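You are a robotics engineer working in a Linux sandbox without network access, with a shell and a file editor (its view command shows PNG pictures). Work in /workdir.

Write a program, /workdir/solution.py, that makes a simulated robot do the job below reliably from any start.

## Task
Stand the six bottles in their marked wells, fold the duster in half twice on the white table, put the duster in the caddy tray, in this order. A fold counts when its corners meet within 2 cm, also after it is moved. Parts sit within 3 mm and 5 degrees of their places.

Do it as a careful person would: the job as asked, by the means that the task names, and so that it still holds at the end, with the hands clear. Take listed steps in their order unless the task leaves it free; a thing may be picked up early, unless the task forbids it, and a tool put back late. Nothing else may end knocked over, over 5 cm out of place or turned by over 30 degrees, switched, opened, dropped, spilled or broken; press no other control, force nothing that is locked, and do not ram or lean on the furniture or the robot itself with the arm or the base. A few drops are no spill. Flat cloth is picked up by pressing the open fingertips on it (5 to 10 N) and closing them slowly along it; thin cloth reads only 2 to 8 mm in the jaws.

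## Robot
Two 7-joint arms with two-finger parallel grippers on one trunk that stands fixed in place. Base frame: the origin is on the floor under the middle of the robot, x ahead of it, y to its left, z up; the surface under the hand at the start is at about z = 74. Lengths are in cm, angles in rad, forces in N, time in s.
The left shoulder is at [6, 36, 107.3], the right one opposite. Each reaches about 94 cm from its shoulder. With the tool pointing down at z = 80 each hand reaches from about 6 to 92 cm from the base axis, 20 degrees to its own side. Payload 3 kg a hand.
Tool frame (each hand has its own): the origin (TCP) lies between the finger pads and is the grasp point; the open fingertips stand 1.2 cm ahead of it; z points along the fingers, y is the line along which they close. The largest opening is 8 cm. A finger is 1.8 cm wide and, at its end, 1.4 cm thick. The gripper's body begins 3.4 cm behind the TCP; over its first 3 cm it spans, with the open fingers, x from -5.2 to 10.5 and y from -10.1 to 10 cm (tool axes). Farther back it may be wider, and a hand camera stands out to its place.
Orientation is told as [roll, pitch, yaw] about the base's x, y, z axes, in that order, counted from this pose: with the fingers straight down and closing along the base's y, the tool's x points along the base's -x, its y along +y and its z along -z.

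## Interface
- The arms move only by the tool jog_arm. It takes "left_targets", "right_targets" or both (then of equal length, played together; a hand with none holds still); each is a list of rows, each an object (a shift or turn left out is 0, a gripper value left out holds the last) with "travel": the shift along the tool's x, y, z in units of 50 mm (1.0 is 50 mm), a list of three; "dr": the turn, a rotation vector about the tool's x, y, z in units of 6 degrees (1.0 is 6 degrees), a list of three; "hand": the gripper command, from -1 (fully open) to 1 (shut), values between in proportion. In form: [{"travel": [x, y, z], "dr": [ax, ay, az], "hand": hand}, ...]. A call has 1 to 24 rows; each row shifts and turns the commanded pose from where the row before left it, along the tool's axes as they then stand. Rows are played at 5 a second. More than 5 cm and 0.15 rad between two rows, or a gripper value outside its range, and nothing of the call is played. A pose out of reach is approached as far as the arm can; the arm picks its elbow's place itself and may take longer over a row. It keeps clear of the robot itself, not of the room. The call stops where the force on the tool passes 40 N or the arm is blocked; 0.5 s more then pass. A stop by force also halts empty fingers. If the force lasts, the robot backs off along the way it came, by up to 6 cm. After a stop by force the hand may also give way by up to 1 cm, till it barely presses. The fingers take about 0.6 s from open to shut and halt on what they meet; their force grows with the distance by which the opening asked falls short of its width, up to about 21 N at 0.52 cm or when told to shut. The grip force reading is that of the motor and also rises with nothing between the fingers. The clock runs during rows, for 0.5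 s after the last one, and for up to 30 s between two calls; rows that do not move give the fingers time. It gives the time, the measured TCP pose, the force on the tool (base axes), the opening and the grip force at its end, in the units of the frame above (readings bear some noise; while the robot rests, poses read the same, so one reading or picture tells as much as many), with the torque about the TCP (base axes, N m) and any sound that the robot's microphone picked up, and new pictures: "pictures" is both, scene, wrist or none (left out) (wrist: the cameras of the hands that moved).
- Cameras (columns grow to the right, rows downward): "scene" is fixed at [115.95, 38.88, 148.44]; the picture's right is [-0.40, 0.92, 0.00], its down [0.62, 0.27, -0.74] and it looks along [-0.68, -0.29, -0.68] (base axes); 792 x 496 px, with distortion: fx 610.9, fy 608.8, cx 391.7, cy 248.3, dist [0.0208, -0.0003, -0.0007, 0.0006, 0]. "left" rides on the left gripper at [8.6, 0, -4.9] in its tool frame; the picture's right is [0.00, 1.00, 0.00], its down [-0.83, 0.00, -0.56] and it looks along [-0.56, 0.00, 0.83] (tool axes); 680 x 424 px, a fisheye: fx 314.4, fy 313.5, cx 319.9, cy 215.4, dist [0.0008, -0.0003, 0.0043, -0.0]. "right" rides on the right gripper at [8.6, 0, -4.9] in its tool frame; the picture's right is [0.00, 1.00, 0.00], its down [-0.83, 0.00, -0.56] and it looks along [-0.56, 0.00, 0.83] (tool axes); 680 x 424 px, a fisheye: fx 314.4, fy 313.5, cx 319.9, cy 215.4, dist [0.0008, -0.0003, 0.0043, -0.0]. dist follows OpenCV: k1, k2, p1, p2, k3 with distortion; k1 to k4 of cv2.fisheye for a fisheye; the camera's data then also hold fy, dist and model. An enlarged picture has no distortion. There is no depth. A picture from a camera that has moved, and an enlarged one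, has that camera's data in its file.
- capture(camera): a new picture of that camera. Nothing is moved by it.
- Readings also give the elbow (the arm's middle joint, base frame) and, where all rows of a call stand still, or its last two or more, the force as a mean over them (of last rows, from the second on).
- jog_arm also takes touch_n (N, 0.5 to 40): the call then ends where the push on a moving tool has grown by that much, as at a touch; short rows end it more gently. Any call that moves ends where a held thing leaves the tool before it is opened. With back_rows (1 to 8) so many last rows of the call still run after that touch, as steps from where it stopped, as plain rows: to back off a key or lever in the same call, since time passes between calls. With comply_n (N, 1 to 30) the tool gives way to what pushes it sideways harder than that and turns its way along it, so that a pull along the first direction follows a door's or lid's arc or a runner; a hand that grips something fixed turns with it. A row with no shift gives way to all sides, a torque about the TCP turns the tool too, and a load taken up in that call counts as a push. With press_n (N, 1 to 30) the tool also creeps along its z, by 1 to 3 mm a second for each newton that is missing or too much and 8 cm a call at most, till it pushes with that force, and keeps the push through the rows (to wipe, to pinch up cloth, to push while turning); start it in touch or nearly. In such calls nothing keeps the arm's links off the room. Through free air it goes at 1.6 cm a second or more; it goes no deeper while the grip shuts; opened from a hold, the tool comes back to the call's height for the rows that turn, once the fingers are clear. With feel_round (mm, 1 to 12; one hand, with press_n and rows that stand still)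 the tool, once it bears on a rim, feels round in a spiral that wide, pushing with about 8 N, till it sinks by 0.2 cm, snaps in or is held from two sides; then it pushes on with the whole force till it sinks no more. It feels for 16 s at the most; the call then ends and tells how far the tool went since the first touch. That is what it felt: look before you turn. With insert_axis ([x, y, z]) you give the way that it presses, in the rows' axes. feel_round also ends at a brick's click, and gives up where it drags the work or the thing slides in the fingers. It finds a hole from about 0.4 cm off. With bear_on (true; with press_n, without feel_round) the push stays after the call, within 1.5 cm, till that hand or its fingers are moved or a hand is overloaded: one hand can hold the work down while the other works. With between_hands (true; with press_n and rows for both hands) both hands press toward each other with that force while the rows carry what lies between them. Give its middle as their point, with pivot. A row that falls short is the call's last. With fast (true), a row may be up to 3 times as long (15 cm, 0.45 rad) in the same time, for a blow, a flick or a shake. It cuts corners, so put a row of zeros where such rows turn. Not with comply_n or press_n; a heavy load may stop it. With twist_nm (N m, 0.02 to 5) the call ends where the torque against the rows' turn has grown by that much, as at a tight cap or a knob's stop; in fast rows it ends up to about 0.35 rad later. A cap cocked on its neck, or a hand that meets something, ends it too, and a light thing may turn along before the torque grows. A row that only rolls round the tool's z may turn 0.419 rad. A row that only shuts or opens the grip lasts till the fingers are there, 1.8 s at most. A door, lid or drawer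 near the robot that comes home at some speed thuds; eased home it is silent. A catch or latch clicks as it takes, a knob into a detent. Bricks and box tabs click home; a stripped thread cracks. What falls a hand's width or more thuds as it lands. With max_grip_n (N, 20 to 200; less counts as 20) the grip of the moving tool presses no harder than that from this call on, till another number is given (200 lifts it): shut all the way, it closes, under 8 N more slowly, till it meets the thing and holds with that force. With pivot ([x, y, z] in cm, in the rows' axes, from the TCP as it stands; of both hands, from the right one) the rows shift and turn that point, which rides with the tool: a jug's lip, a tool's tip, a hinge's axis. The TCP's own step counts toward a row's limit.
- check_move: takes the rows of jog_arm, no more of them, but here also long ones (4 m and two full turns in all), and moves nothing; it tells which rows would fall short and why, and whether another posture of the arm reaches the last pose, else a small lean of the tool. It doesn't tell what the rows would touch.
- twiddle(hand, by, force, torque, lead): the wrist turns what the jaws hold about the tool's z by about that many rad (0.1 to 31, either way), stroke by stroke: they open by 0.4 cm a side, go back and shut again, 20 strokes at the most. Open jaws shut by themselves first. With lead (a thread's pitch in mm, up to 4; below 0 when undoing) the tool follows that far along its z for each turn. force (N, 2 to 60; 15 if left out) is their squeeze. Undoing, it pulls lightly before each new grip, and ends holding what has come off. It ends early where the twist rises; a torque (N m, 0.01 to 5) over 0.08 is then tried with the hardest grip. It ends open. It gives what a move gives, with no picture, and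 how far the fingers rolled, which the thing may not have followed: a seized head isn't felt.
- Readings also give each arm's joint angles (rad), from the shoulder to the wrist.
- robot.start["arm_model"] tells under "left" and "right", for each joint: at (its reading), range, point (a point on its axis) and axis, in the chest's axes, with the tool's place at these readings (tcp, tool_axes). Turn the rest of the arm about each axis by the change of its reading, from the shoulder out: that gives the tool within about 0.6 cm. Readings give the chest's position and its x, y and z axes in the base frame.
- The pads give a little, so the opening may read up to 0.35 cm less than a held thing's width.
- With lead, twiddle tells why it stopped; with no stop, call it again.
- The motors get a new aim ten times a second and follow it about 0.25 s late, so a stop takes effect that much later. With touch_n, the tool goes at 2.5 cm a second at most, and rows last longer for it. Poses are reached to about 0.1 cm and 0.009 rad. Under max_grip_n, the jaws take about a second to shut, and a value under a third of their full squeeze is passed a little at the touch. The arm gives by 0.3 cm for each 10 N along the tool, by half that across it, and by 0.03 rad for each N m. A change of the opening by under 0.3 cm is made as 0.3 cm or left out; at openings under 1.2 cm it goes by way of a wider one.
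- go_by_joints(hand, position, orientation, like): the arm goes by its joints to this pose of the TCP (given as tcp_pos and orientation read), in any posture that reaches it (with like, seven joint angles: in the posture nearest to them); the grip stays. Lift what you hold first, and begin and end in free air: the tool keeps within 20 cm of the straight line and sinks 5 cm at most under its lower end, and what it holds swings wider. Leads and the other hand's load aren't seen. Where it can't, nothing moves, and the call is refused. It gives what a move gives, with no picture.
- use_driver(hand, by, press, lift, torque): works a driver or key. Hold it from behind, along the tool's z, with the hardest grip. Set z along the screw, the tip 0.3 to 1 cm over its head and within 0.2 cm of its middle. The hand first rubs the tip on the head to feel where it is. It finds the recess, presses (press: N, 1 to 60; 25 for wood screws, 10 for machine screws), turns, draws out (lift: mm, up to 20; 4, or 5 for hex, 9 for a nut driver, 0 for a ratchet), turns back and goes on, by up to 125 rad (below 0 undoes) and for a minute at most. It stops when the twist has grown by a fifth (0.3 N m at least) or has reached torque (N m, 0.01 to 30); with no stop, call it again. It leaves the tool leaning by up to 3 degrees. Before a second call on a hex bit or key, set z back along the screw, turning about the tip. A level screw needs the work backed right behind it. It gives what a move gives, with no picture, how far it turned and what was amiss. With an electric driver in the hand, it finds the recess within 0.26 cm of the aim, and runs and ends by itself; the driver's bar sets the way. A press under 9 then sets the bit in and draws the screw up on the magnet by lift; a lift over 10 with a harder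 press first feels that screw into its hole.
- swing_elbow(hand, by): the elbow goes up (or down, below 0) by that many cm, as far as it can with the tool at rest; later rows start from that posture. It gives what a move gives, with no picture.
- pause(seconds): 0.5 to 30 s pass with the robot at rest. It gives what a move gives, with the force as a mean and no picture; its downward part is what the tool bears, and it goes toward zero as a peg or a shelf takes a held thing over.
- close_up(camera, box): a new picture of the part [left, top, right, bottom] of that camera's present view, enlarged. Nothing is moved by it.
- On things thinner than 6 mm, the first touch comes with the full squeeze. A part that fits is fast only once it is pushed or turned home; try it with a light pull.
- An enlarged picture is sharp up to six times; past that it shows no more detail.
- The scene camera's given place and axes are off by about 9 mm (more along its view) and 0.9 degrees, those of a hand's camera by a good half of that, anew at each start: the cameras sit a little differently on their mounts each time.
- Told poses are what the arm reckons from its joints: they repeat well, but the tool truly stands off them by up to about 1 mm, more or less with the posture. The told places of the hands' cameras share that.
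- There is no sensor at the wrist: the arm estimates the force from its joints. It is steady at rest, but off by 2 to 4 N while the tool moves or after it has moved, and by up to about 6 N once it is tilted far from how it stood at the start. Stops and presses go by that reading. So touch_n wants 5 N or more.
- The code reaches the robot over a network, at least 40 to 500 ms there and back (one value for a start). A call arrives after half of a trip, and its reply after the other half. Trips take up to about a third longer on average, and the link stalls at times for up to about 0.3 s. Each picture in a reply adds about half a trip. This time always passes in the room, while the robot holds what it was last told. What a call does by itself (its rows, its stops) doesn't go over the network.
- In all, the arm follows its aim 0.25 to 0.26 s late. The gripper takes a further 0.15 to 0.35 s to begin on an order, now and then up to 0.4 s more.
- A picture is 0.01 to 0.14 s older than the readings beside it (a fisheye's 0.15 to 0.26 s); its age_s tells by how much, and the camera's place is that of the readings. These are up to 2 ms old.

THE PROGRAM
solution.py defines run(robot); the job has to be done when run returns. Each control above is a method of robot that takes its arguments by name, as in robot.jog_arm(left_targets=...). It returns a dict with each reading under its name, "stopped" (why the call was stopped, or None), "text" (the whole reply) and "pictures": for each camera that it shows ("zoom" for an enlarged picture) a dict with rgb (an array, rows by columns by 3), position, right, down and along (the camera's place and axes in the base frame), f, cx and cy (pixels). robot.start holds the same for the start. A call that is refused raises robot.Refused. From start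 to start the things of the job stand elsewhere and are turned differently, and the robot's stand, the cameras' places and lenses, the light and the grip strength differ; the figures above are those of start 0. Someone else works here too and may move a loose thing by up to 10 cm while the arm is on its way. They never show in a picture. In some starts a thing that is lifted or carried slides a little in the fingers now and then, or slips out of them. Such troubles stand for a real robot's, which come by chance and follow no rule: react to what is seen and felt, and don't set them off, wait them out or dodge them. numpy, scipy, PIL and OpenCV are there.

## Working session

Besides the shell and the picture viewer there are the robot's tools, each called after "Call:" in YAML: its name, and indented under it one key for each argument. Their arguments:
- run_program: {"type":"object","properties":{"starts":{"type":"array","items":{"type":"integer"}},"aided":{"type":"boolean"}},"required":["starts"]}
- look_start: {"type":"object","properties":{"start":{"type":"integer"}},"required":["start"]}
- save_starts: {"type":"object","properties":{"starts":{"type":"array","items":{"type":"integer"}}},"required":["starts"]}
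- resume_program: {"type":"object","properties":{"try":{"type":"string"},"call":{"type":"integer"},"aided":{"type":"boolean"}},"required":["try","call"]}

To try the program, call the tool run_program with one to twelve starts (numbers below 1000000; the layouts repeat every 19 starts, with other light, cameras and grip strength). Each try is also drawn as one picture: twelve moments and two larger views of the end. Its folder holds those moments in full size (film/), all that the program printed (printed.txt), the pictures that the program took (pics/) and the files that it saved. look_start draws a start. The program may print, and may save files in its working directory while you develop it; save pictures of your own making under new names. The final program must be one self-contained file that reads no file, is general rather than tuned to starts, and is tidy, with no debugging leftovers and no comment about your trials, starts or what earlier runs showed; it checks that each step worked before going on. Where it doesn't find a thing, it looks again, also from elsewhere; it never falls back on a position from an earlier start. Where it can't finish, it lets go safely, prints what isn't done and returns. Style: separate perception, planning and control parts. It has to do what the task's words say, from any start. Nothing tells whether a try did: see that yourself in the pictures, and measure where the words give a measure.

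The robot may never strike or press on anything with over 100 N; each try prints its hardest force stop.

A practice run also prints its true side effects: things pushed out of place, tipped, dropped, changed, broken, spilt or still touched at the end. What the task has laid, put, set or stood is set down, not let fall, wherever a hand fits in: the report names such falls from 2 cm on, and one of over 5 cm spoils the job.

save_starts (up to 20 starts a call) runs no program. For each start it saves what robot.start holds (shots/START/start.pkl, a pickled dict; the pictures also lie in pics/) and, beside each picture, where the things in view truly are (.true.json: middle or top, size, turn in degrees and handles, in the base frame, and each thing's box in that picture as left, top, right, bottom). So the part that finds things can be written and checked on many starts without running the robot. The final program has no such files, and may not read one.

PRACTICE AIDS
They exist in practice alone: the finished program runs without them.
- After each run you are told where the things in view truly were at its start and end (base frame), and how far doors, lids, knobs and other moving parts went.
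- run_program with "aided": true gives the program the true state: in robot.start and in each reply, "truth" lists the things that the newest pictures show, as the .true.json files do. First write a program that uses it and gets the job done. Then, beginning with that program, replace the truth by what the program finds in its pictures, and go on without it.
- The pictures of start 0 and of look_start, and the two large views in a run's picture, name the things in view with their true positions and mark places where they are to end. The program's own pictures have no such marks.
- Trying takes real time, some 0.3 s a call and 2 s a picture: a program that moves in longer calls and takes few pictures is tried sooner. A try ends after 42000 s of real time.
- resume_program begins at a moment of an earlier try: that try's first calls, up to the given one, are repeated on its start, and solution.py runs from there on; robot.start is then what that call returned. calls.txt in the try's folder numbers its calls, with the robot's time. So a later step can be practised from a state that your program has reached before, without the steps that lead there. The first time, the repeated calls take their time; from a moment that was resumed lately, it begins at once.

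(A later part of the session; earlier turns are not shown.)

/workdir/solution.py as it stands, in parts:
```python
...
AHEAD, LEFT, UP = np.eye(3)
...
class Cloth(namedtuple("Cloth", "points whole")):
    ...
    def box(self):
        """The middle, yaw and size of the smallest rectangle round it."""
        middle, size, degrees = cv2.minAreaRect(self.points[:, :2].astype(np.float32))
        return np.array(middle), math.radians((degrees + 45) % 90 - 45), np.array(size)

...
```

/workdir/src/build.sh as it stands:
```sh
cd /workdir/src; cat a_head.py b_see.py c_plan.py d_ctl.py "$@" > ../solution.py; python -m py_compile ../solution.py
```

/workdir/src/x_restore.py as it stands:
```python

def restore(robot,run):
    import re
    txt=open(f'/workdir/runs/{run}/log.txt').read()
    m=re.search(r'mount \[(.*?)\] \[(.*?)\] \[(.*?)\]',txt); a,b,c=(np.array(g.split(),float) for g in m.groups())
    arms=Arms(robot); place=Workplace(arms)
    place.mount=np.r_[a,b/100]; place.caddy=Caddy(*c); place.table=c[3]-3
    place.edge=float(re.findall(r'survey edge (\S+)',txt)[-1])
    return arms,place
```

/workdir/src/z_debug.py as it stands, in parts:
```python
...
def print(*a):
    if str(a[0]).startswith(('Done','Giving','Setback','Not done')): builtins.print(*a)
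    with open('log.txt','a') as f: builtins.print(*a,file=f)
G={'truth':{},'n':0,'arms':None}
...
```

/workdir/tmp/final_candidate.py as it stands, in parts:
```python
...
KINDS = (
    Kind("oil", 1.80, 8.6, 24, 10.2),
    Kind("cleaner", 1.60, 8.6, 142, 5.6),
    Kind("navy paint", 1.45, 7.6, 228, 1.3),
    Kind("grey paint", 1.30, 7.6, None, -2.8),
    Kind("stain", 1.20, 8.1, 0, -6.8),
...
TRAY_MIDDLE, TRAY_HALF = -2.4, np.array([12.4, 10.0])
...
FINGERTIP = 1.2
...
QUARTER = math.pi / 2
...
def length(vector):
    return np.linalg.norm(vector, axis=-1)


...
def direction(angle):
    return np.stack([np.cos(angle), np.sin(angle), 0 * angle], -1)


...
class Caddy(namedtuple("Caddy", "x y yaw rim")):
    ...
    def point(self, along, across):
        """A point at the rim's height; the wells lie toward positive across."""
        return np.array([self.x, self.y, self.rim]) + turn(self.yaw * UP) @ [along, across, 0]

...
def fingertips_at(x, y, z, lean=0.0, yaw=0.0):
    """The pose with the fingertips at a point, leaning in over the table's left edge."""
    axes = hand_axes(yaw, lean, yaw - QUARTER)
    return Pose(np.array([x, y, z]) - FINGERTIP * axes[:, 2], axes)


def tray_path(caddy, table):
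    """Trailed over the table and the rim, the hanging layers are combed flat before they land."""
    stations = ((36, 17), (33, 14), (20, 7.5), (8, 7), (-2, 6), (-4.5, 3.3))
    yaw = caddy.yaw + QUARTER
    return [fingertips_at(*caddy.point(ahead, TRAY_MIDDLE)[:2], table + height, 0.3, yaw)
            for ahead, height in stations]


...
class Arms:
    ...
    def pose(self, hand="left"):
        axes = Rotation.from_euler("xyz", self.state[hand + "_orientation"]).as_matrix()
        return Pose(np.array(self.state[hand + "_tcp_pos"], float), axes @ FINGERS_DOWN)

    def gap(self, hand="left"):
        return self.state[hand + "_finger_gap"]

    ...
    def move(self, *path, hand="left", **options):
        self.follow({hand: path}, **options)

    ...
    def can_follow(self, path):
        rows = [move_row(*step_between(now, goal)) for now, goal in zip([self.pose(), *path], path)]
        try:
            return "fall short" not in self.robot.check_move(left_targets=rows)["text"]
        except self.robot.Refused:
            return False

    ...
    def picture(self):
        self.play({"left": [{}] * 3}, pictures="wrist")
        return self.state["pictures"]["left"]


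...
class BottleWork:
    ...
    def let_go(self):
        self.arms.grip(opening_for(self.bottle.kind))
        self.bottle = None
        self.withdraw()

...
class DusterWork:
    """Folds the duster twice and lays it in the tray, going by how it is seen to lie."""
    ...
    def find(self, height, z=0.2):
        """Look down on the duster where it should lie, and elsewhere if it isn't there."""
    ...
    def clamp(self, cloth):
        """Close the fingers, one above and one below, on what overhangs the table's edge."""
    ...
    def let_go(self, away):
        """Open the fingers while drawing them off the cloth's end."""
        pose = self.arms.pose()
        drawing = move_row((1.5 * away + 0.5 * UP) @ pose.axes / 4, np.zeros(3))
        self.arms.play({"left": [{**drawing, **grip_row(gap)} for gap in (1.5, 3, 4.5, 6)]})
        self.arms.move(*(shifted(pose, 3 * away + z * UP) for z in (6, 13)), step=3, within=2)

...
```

View /workdir/tmp/a.png

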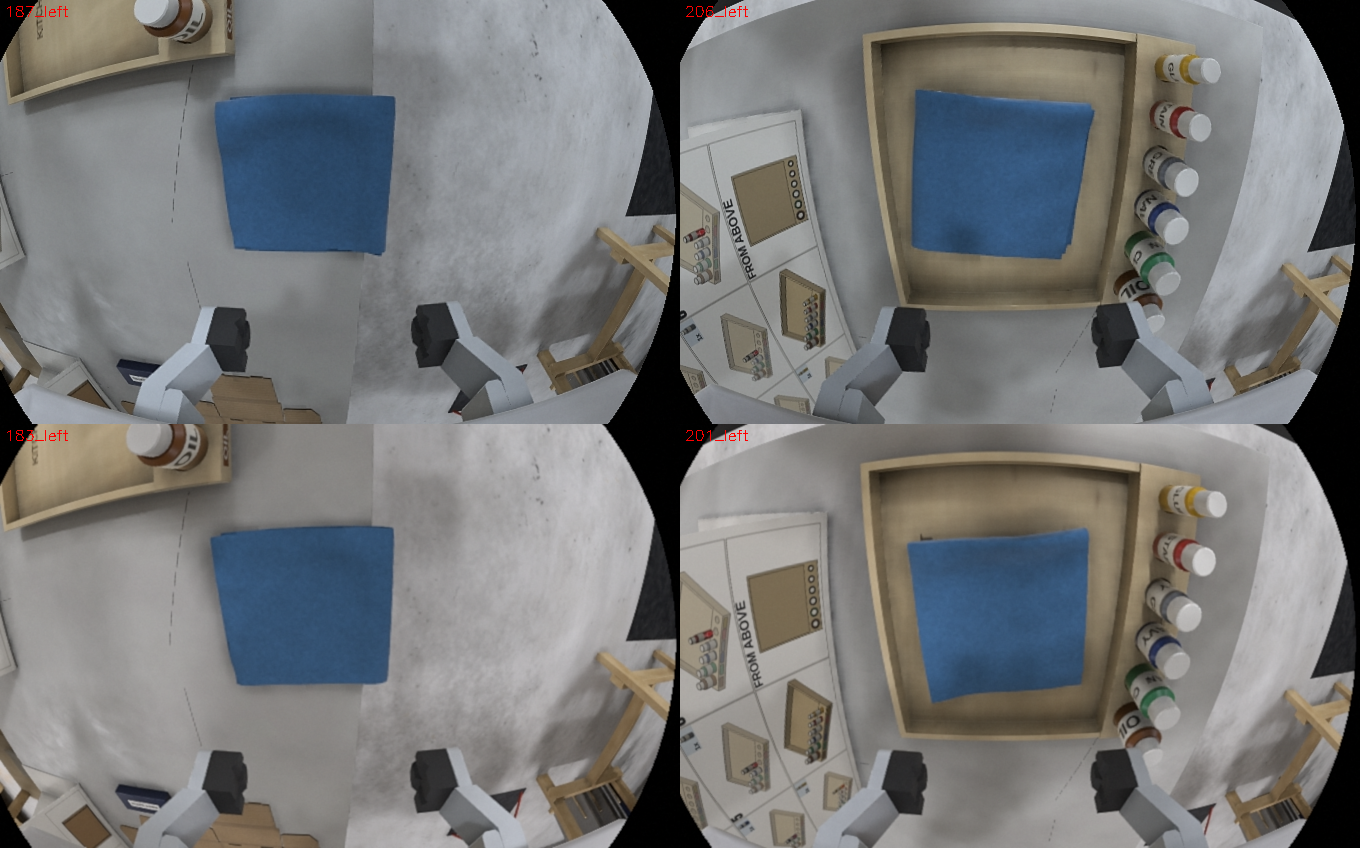

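```bash
cd /workdir && grep -n "wells\|clamped\|cloth\|rest" runs/047_start121/log.txt | cut -c1-150; tail -32 runs/047_start121/calls.txt | tr '\n' ';'
cat > src/x9.py <<'EOF'

RUN='047_start121'
def corners(tag,arms):
    arms.picture(); d=G['truth']['duster']; c=np.array(d['own_corners']); p=arms.pose()
    sp=max((round(float(length(c[i]-c[j])),1),'ABCD'[i]+'ABCD'[j]) for i in range(4) for j in range(i))
    print(tag,(p.place+FINGERTIP*p.axes[:,2]).round(1),'D',c[3],'rel',*(c[:3]-c[3]),sp,arms.gap())
def _run(robot):
    arms,place=restore(robot,RUN); place.seated=set(KINDS)
    w=DusterWork(arms,place); table,edge=place.table,place.edge
    w.spot=np.array([64,edge-4]); cloth=w.find(26)
    x,_=w.clamp(cloth); corners('clamped',arms)
    path=tray_path(place.caddy,table)
    arms.move(fingertips_at(x, edge + 0.5, table + 4, 1.25), fingertips_at(x, edge, table + 11, 0.4), fingertips_at(x, edge - 2, table + 17), step=2.5)
    corners('hanging',arms)
    arms.move(path[0],step=2.5); corners('turned',arms)
    for i,p in enumerate(path[1:]):
        arms.move(p,step=1.7,within=1); corners(f'st{i+1}',arms)
    y=place.caddy.yaw
    for lean in (0.5,0.7,0.9,1.1):
        print(lean,arms.can_follow([fingertips_at(*place.caddy.point(-4.5,TRAY_MIDDLE)[:2],table+4,lean,y+QUARTER)]))
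    w.let_go(-direction(y)); w.spot=place.caddy.point(0,TRAY_MIDDLE)[:2]; w.find(26,1.0); corners('end',arms)
EOF
sh src/build.sh z_debug.py x_restore.py x9.py; python -c "import solution"
```

```text
1:[2] rest right [ 47.99 -38.08 112.02] [0.072, -0.428, -0.11, 2.381, -0.045, 1.183, -0.012]
40:[233] wells 6 [39.57 -1.7  -0.   77.03]
41:[238] cloth [[83.6, 12.5], [55.8, 5.4], [62.9, -22.9], [91.2, -15.6]] [28.69 29.18 29.23 29.11] None None area 865 
45:[278] rest right [ 47.99 -37.88 111.91] [0.733, -0.553, -0.67, 2.368, -0.351, 1.243, 0.255]
46:[282] cloth [[70.9, 24.4], [57.0, 25.0], [57.3, -5.2], [71.5, -4.5]] [13.91 30.2  14.22 28.91] [64.08 24.61] [64.35 -4.69] area 423 
48:[286] rest left [ 49.93  33.95 105.98] [0.799, -0.415, -0.71, 2.429, -0.302, 1.052, 0.284]
49:[294] clamped [64.   24.64 74.17] 0.27 [-1.5, 1.7, 1.2]
56:[317] cloth [[71.9, 24.7], [56.7, 24.7], [56.7, 10.9], [71.4, 10.1]] [15.2  13.8  14.72 14.61] [64.1 24.8] [64.05  9.8 ] area 222 
58:[322] wells 6 [39.58 -1.71 -0.   77.03]
59:[332] rest left [ 50.03  34.05 106.02] [0.115, -0.307, -0.07, 2.431, -0.017, 1.021, 0.056]
60:[341] clamped [64.1  24.62 74.22] 0.41 [-1.5, 0.5, 2.2]
61:[363] cloth [[46.9, 2.4], [32.6, 3.3], [31.8, -11.4], [46.5, -12.0]] [14.33 14.72 14.71 14.41] [39.65  2.78] [ 39.35 -11.72] area 213 
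63:[368] wells 6 [39.61 -1.7  -0.   77.03]
64:[378] rest left [ 49.96  34.   105.97] [0.113, -0.309, -0.066, 2.435, -0.023, 1.016, 0.068]
65:Done: the bottles stand in their wells and the folded duster lies in the tray.
141 299.1 s jog_arm;142 300.4 s jog_arm;143 301.8 s jog_arm;144 303.1 s jog_arm;145 304.6 s jog_arm;146 308.9 s jog_arm;147 310.5 s jog_arm;148 312.3 s jog_arm;149 314.6 s jog_arm;150 316.8 s jog_arm;151 320.4 s jog_arm;152 321.9 s jog_arm;153 323.7 s jog_arm;154 327.0 s jog_arm;155 331.6 s go_by_joints;156 333.8 s jog_arm;157 336.0 s jog_arm;158 337.6 s jog_arm;159 340.8 s jog_arm;160 344.4 s jog_arm;161 347.6 s jog_arm;162 353.2 s jog_arm;163 355.1 s jog_arm;164 356.6 s jog_arm;165 358.5 s jog_arm;166 361.7 s jog_arm;167 363.1 s jog_arm;168 366.6 s jog_arm;169 368.1 s jog_arm;170 369.9 s jog_arm;171 373.1 s jog_arm;172 377.6 s go_by_joints;
```

Call:
resume_program:
  try: "047_start121"
  call: 155
  aided: true

```text
start 121: the program ran to its end; ended at 378 s after 24 calls; force stops 0; side effects: care cloth is still touched; picture: runs/050_start121/film.png
truly, at the start (base frame, cm): wood oil bottle middle [57.2, 13.3, 78.3], turned -175.0 degrees; door cleaner bottle middle [69.8, 17.0, 78.3], turned -132.0 degrees; navy paint bottle middle [42.8, 16.6, 77.8], turned -74.0 degrees; grey paint bottle middle [58.4, 18.6, 77.8], turned 62.0 degrees; cherry stain bottle middle [63.4, 16.7, 78.0], turned -177.0 degrees; wood glue bottle middle [48.2, 19.1, 78.3], turned -170.0 degrees; duster middle [73.3, -5.1, 74.1], its own corners [[83.8, 12.8, 74.1], [55.4, 5.4, 74.2], [62.7, -23.3, 74.1], [91.5, -15.8, 74.2]], 100% lying open; white table top [84.0, -11.0, 74.0], turned -180.0 degrees; caddy tray top [39.5, -4.1,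 74.6], turned -180.0 degrees; leaflet middle [49.3, -31.9, 87.3], turned 172.0 degrees; care caddy middle [39.5, -1.7, 75.5], turned -180.0 degrees
truly, at the end (base frame, cm): wood oil bottle middle [49.7, 8.8, 78.9], turned 154.0 degrees; door cleaner bottle middle [45.0, 8.8, 78.9], turned -132.0 degrees; navy paint bottle middle [40.8, 8.8, 78.4], turned -75.0 degrees; grey paint bottle middle [36.8, 8.7, 78.4], turned 61.0 degrees; cherry stain bottle middle [32.8, 8.8, 78.6], turned -177.0 degrees; wood glue bottle middle [28.7, 8.9, 78.9], turned -169.0 degrees; duster middle [40.3, -4.2, 75.4], its own corners [[47.8, 2.7, 75.0], [47.6, 2.5, 75.3], [46.8, 2.3, 74.7], [47.8, 2.1, 74.8]], 24% lying open; white table top [84.0, -11.0, 74.0], turned -180.0 degrees; caddy tray top [39.5, -4.1, 74.6], turned -180.0 degrees; care caddy middle [39.5, -1.7, 75.5], turned -180.0 degrees; leaflet middle [49.3, -31.9, 87.3], turned 172.0 degrees
truly, parts that move: brown mailer right inner wall turns from 90 (shut) to 0 (open) degrees: 0 at the start, 0 to 0 on the way, 0 at the end; brown mailer right wall top turns from 90 (shut) to 0 (open) degrees: 0 at the start, 0 to 0 on the way, 0 at the end; brown mailer right front ear turns from 90 (shut) to 0 (open) degrees: -0 at the start, -0 to -0 on the way, -0 at the end; brown mailer right outer wall turns from 90 (shut) to 0 (open) degrees: -0 at the start, -0 to -0 on the way, -0 at the end; brown mailer right back ear turns from 90 (shut) to 0 (open) degrees: 0 at the start, 0 to 0 on the way, 0 at the end; brown mailer right lid wing turns from 90 (shut) to 0 (open) degrees: 0 at the start, 0 to 0 on the way, 0 at the end
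          ~~~~~^^^^^^^^^^
  File "solution.py", line 1688, in <lambda>
    _wrap(Arms,'can_follow',lambda r,s,p:G.update(stroke=(p[-2].place,p[-1].place,round(yaw_of(p[-1].axes),2),p[-1].axes[:,2])))
                                                          ~^^^^
IndexError: list index out of range
```

```bash
cd /workdir && head -16 runs/050_start121/log.txt | cut -c1-200
```

```text
[335] cloth [[71.9, 24.6], [56.7, 24.6], [56.7, 10.8], [71.4, 10.0]] [15.2  13.8  14.72 14.61] [64.1  24.72] [64.05  9.72] area 221 
      true [[71.3, 10.0, 74.5], [70.7, 10.1, 74.7], [70.8, 10.8, 74.1], [71.4, 10.9, 74.2]] top 76.7 AB 0.6 CD 0.6 AD 1.0 BC 0.9 AC 1.0 BD 1.2
[339] rest left [ 49.95  33.98 105.96] [0.108, -0.312, -0.059, 2.44, -0.021, 1.009, 0.058]
[348] clamped [64.06 24.63 74.21] 0.41 [-1.1, 0.5, 0.9]
clamped [64.1 23.4 74.2] D [71.4 10.9 74.2] rel [-0.2 -0.6  0.3] [-0.7 -0.2  0.5] [-0.6 -0.1 -0.1] (0.9, 'DB') 0.41
hanging [64.1 21.  91. ] D [69.9 21.2 76.9] rel [ 0.4 -0.2  0. ] [ 0.4 -1.7  0.5] [0.1 1.1 0.8] (2.8, 'CB') 0.4
turned [75.5 -4.1 91.1] D [76.4  1.3 76.9] rel [0.1 0.5 0.3] [0.5 0.8 0.9] [-0.7 -0.1  0.8] (1.5, 'CB') 0.4
st1 [72.6 -4.1 88.1] D [73.2  1.3 74.1] rel [0.  0.4 0. ] [0.3 0.6 0.6] [-1.2 -0.6  0.4] (1.9, 'CB') 0.4
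st2 [59.7 -4.1 81.4] D [69.5  2.2 74.1] rel [0.1 0.8 0.2] [0.  0.6 0.4] [-1.7  0.2  0. ] (1.9, 'CA') 0.4
st3 [47.6 -4.1 81. ] D [58.9  2.1 74.1] rel [-0.1  0.8  0.1] [-0.2  0.6  0.4] [-1.7  0.3  0. ] (1.7, 'DC') 0.4
st4 [37.6 -4.  80. ] D [49.1  2.2 74.8] rel [0.  0.6 0.2] [-0.2  0.3  0.5] [-1.   0.2 -0.1] (1.1, 'CA') 0.4
st5 [35.  -4.1 77.4] D [47.8  2.1 74.8] rel [0.  0.6 0.2] [-0.2  0.4  0.5] [-1.   0.2 -0.1] (1.1, 'CA') 0.4
Traceback (most recent call last):
  File "solution.py", line 1719, in run
    try: _run(robot)
         ~~~~^^^^^^^
```

```bash
cd /workdir && cat > src/x9.py <<'EOF'

def corners(tag,arms):
    arms.picture(); d=G['truth']['duster']; c=np.array(d['own_corners']); p=arms.pose()
    sp=max((round(float(length(c[i]-c[j])),1),'ABCD'[i]+'ABCD'[j]) for i in range(4) for j in range(i))
    print('>',tag,(p.place+FINGERTIP*p.axes[:,2]).round(1),'D',c[3],'rel',*(c[:3]-c[3]),sp,arms.gap())
def _run(robot):
    arms,place=restore(robot,RUN); place.seated=set(KINDS)
    w=DusterWork(arms,place); table,edge=place.table,place.edge
    w.spot=np.array([64,edge-4]); cloth=w.find(26)
    x,_=w.clamp(cloth._replace(points=cloth.points+OFF*AHEAD))
    caddy=place.caddy; yaw=caddy.yaw+QUARTER
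    path=[fingertips_at(*caddy.point(a,TRAY_MIDDLE+ASIDE)[:2],table+h,l,yaw) for a,h,l in ST]
    arms.move(fingertips_at(x, edge + 0.5, table + 4, 1.25), fingertips_at(x, edge, table + 11, 0.4), fingertips_at(x, edge - 2, table + 17), step=2.5)
    arms.move(path[0],step=2.5); corners('turned',arms)
    arms.move(*path[1:],step=1.7,within=1); corners('laid',arms)
    w.let_go(-direction(caddy.yaw)); w.spot=caddy.point(0,TRAY_MIDDLE)[:2]; c=w.find(26,1.0); corners('end',arms); print('> box',c.box(),c.corners()[:,:2].round(1).tolist())
EOF
cat > dev/var.sh <<'EOF'
cd /workdir; echo "$1" > src/x_par.py; sh src/build.sh z_debug.py x_restore.py x_par.py; cat src/x9.py >> solution.py; python -c "import solution"
EOF
cat src/build.sh; sh dev/var.sh "RUN='047_start121'; OFF=1.5; ASIDE=1.5; ST=[(36,17,.3),(33,14,.3),(20,7.5,.3),(8,7,.3),(-2,6,.3),(-4.5,3.3,.3)]"
```

```text
cd /workdir/src; cat a_head.py b_see.py c_plan.py d_ctl.py "$@" > ../solution.py; python -m py_compile ../solution.py
```

Call:
resume_program:
  try: "047_start121"
  call: 155
  aided: true

```text
start 121: the program ran to its end; ended at 377 s after 19 calls; force stops 0; side effects: none; picture: runs/051_start121/film.png
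truly, at the start (base frame, cm): wood oil bottle middle [57.2, 13.3, 78.3], turned -175.0 degrees; door cleaner bottle middle [69.8, 17.0, 78.3], turned -132.0 degrees; navy paint bottle middle [42.8, 16.6, 77.8], turned -74.0 degrees; grey paint bottle middle [58.4, 18.6, 77.8], turned 62.0 degrees; cherry stain bottle middle [63.4, 16.7, 78.0], turned -177.0 degrees; wood glue bottle middle [48.2, 19.1, 78.3], turned -170.0 degrees; duster middle [73.3, -5.1, 74.1], its own corners [[83.8, 12.8, 74.1], [55.4, 5.4, 74.2], [62.7, -23.3, 74.1], [91.5, -15.8, 74.2]], 100% lying open; white table top [84.0, -11.0, 74.0], turned -180.0 degrees; caddy tray top [39.5, -4.1, 74.6], turned -180.0 degrees; leaflet middle [49.3, -31.9, 87.3], turned 172.0 degrees; care caddy middle [39.5, -1.7, 75.5], turned -180.0 degrees
truly, at the end (base frame, cm): wood oil bottle middle [49.7, 8.8, 78.9], turned 154.0 degrees; door cleaner bottle middle [45.0, 8.8, 78.9], turned -132.0 degrees; navy paint bottle middle [40.8, 8.8, 78.4], turned -75.0 degrees; grey paint bottle middle [36.8, 8.7, 78.4], turned 61.0 degrees; cherry stain bottle middle [32.8, 8.8, 78.6], turned -177.0 degrees; wood glue bottle middle [28.7, 8.9, 78.9], turned -169.0 degrees; duster middle [39.7, -4.4, 75.0], its own corners [[47.6, 2.1, 75.1], [47.5, 1.6, 75.3], [46.2, 2.7, 74.7], [47.2, 2.1, 74.9]], 26% lying open; white table top [84.0, -11.0, 74.0], turned -180.0 degrees; caddy tray top [39.5, -4.1, 74.6], turned -180.0 degrees; care caddy middle [39.5, -1.7, 75.5], turned -180.0 degrees; leaflet middle [49.3, -31.9, 87.3], turned 172.0 degrees
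truly, parts that move: brown mailer right inner wall turns from 90 (shut) to 0 (open) degrees: 0 at the start, 0 to 0 on the way, 0 at the end; brown mailer right wall top turns from 90 (shut) to 0 (open) degrees: 0 at the start, 0 to 0 on the way, 0 at the end; brown mailer right front ear turns from 90 (shut) to 0 (open) degrees: -0 at the start, -0 to -0 on the way, -0 at the end; brown mailer right outer wall turns from 90 (shut) to 0 (open) degrees: -0 at the start, -0 to -0 on the way, -0 at the end; brown mailer right back ear turns from 90 (shut) to 0 (open) degrees: 0 at the start, 0 to 0 on the way, 0 at the end; brown mailer right lid wing turns from 90 (shut) to 0 (open) degrees: 0 at the start, 0 to 0 on the way, 0 at the end
```

```bash
cd /workdir && grep "^>\|Error\|SETB" $(ls -d runs/05* | tail -1)/log.txt | cut -c1-220
```

```text
> turned [75.5 -2.6 90.8] D [76.   1.6 77.1] rel [ 0.6 -0.1 -0.2] [ 1.7 -0.7  0.3] [-1.9  0.2  0.8] (3.7, 'CB') 0.4
> laid [35.2 -2.5 77.4] D [47.5  2.1 74.9] rel [ 0.4 -0.1  0.2] [ 0.3 -0.6  0.4] [-1.   0.6 -0.2] (1.9, 'CB') 0.4
> end [38.2 -4.1 92.7] D [47.2  2.1 74.9] rel [0.4 0.  0.2] [ 0.3 -0.5  0.4] [-1.   0.6 -0.2] (1.8, 'CB') 5.99
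> box (array([39.96, -4.59]), -0.06656850776567515, array([14.91, 15.34])) [[47.5, 1.9], [33.2, 3.2], [31.9, -11.3], [46.8, -12.3]]
```

```bash
cd /workdir && sh dev/var.sh "RUN='047_start121'; OFF=-1.5; ASIDE=-1.5; ST=[(36,17,.3),(33,14,.3),(20,7.5,.3),(8,7,.3),(-2,6,.3),(-4.5,3.3,.3)]"
```

```text
(no output)
```

Call:
resume_program:
  try: "047_start121"
  call: 155
  aided: true

```text
start 121: the program ran to its end; ended at 376 s after 19 calls; force stops 0; side effects: none; picture: runs/052_start121/film.png
truly, at the start (base frame, cm): wood oil bottle middle [57.2, 13.3, 78.3], turned -175.0 degrees; door cleaner bottle middle [69.8, 17.0, 78.3], turned -132.0 degrees; navy paint bottle middle [42.8, 16.6, 77.8], turned -74.0 degrees; grey paint bottle middle [58.4, 18.6, 77.8], turned 62.0 degrees; cherry stain bottle middle [63.4, 16.7, 78.0], turned -177.0 degrees; wood glue bottle middle [48.2, 19.1, 78.3], turned -170.0 degrees; duster middle [73.3, -5.1, 74.1], its own corners [[83.8, 12.8, 74.1], [55.4, 5.4, 74.2], [62.7, -23.3, 74.1], [91.5, -15.8, 74.2]], 100% lying open; white table top [84.0, -11.0, 74.0], turned -180.0 degrees; caddy tray top [39.5, -4.1, 74.6], turned -180.0 degrees; leaflet middle [49.3, -31.9, 87.3], turned 172.0 degrees; care caddy middle [39.5, -1.7, 75.5], turned -180.0 degrees
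truly, at the end (base frame, cm): wood oil bottle middle [49.7, 8.8, 78.9], turned 154.0 degrees; door cleaner bottle middle [45.0, 8.8, 78.9], turned -132.0 degrees; navy paint bottle middle [40.8, 8.8, 78.4], turned -75.0 degrees; grey paint bottle middle [36.8, 8.7, 78.4], turned 61.0 degrees; cherry stain bottle middle [32.8, 8.8, 78.6], turned -177.0 degrees; wood glue bottle middle [28.7, 8.9, 78.9], turned -169.0 degrees; duster middle [40.0, -4.4, 75.0], its own corners [[47.8, 2.3, 75.0], [47.5, 2.2, 75.3], [46.5, 2.5, 74.7], [48.0, 1.5, 74.8]], 26% lying open; white table top [84.0, -11.0, 74.0], turned -180.0 degrees; caddy tray top [39.5, -4.1, 74.6], turned -180.0 degrees; care caddy middle [39.5, -1.7, 75.5], turned -180.0 degrees; leaflet middle [49.3, -31.9, 87.3], turned 172.0 degrees
truly, parts that move: brown mailer right inner wall turns from 90 (shut) to 0 (open) degrees: 0 at the start, 0 to 0 on the way, 0 at the end; brown mailer right wall top turns from 90 (shut) to 0 (open) degrees: 0 at the start, 0 to 0 on the way, 0 at the end; brown mailer right front ear turns from 90 (shut) to 0 (open) degrees: -0 at the start, -0 to -0 on the way, -0 at the end; brown mailer right outer wall turns from 90 (shut) to 0 (open) degrees: -0 at the start, -0 to -0 on the way, -0 at the end; brown mailer right back ear turns from 90 (shut) to 0 (open) degrees: 0 at the start, 0 to 0 on the way, 0 at the end; brown mailer right lid wing turns from 90 (shut) to 0 (open) degrees: 0 at the start, 0 to 0 on the way, 0 at the end
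```

```bash
cd /workdir && grep "^>\|Error\|SETB" $(ls -d runs/05* | tail -1)/log.txt | cut -c1-220
```

```text
> turned [75.5 -5.6 91.1] D [75.3 -0.2 76.3] rel [0.  0.2 0.2] [0.3 0.4 1. ] [-1.  -0.3  0.8] (1.5, 'CB') 0.38
> laid [35.2 -5.5 77.4] D [48.4  1.6 74.8] rel [-0.2  0.8  0.2] [-0.5  0.6  0.5] [-1.5  0.9 -0.1] (1.8, 'DC') 0.38
> end [38.  -4.1 92.8] D [48.   1.5 74.8] rel [-0.2  0.8  0.2] [-0.5  0.7  0.5] [-1.5  1.  -0.1] (1.8, 'DC') 6.01
> box (array([40.28, -4.52]), -0.0298419184368284, array([14.95, 15.19])) [[47.7, 2.2], [32.9, 2.8], [32.5, -11.4], [47.1, -12.1]]
```

```bash
cd /workdir && sh dev/var.sh "RUN='047_start121'; OFF=-1.5; ASIDE=-1.5; ST=[(36,17,.3),(33,14,.3),(21,5.5,.3),(10,4.8,.3),(3,3.5,.3),(-5,2.8,.3)]"
```

```text
(no output)
```

Call:
resume_program:
  try: "047_start121"
  call: 155
  aided: true

```text
start 121: the program ran to its end; ended at 376 s after 19 calls; force stops 0; side effects: none; picture: runs/053_start121/film.png
truly, at the start (base frame, cm): wood oil bottle middle [57.2, 13.3, 78.3], turned -175.0 degrees; door cleaner bottle middle [69.8, 17.0, 78.3], turned -132.0 degrees; navy paint bottle middle [42.8, 16.6, 77.8], turned -74.0 degrees; grey paint bottle middle [58.4, 18.6, 77.8], turned 62.0 degrees; cherry stain bottle middle [63.4, 16.7, 78.0], turned -177.0 degrees; wood glue bottle middle [48.2, 19.1, 78.3], turned -170.0 degrees; duster middle [73.3, -5.1, 74.1], its own corners [[83.8, 12.8, 74.1], [55.4, 5.4, 74.2], [62.7, -23.3, 74.1], [91.5, -15.8, 74.2]], 100% lying open; white table top [84.0, -11.0, 74.0], turned -180.0 degrees; caddy tray top [39.5, -4.1, 74.6], turned -180.0 degrees; leaflet middle [49.3, -31.9, 87.3], turned 172.0 degrees; care caddy middle [39.5, -1.7, 75.5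], turned -180.0 degrees
truly, at the end (base frame, cm): wood oil bottle middle [49.7, 8.8, 78.9], turned 154.0 degrees; door cleaner bottle middle [45.0, 8.8, 78.9], turned -132.0 degrees; navy paint bottle middle [40.8, 8.8, 78.4], turned -75.0 degrees; grey paint bottle middle [36.8, 8.7, 78.4], turned 61.0 degrees; cherry stain bottle middle [32.8, 8.8, 78.6], turned -177.0 degrees; wood glue bottle middle [28.7, 8.9, 78.9], turned -169.0 degrees; duster middle [40.0, -5.0, 75.0], its own corners [[48.4, 0.8, 75.0], [48.2, 0.7, 75.3], [47.0, 1.4, 74.7], [48.3, 0.8, 74.8]], 26% lying open; white table top [84.0, -11.0, 74.0], turned -180.0 degrees; caddy tray top [39.5, -4.1, 74.6], turned -180.0 degrees; care caddy middle [39.5, -1.7, 75.5], turned -180.0 degrees; leaflet middle [49.3, -31.9, 87.3], turned 172.0 degrees
truly, parts that move: brown mailer right inner wall turns from 90 (shut) to 0 (open) degrees: 0 at the start, 0 to 0 on the way, 0 at the end; brown mailer right wall top turns from 90 (shut) to 0 (open) degrees: 0 at the start, 0 to 0 on the way, 0 at the end; brown mailer right front ear turns from 90 (shut) to 0 (open) degrees: -0 at the start, -0 to -0 on the way, -0 at the end; brown mailer right back ear turns from 90 (shut) to 0 (open) degrees: 0 at the start, 0 to 0 on the way, 0 at the end; brown mailer right outer wall turns from 90 (shut) to 0 (open) degrees: -0 at the start, -0 to -0 on the way, -0 at the end; brown mailer right lid wing turns from 90 (shut) to 0 (open) degrees: 0 at the start, 0 to 0 on the way, 0 at the end
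```

```bash
cd /workdir && grep "^>\|Error\|SETB" $(ls -d runs/05* | tail -1)/log.txt | cut -c1-220
```

```text
> turned [75.6 -5.6 90.9] D [75.1 -0.7 75.7] rel [0.2 0.  0.1] [1.3 0.7 0.8] [-1.1  0.   0.8] (2.5, 'CB') 0.4
> laid [34.7 -5.6 77. ] D [48.5  0.8 74.8] rel [0.  0.  0.2] [-0.1 -0.1  0.4] [-1.3  0.6 -0.1] (1.5, 'CB') 0.4
> end [38.2 -4.1 92.7] D [48.3  0.8 74.8] rel [0.1 0.  0.2] [-0.1 -0.1  0.5] [-1.3  0.6 -0.1] (1.6, 'CA') 6.03
> box (array([40.21, -5.19]), -0.14189721762105692, array([15.06, 15.17])) [[48.3, 0.6], [34.2, 3.2], [31.9, -11.4], [46.3, -13.5]]
```

```bash
cd /workdir && sh src/build.sh && md5sum solution.py tmp/final_candidate.py runs/049_start362055/solution.py
```

```text
aad41ed95b1d62253d59a44aa2f1e6cb  solution.py
aad41ed95b1d62253d59a44aa2f1e6cb  tmp/final_candidate.py
aad41ed95b1d62253d59a44aa2f1e6cb  runs/049_start362055/solution.py
```

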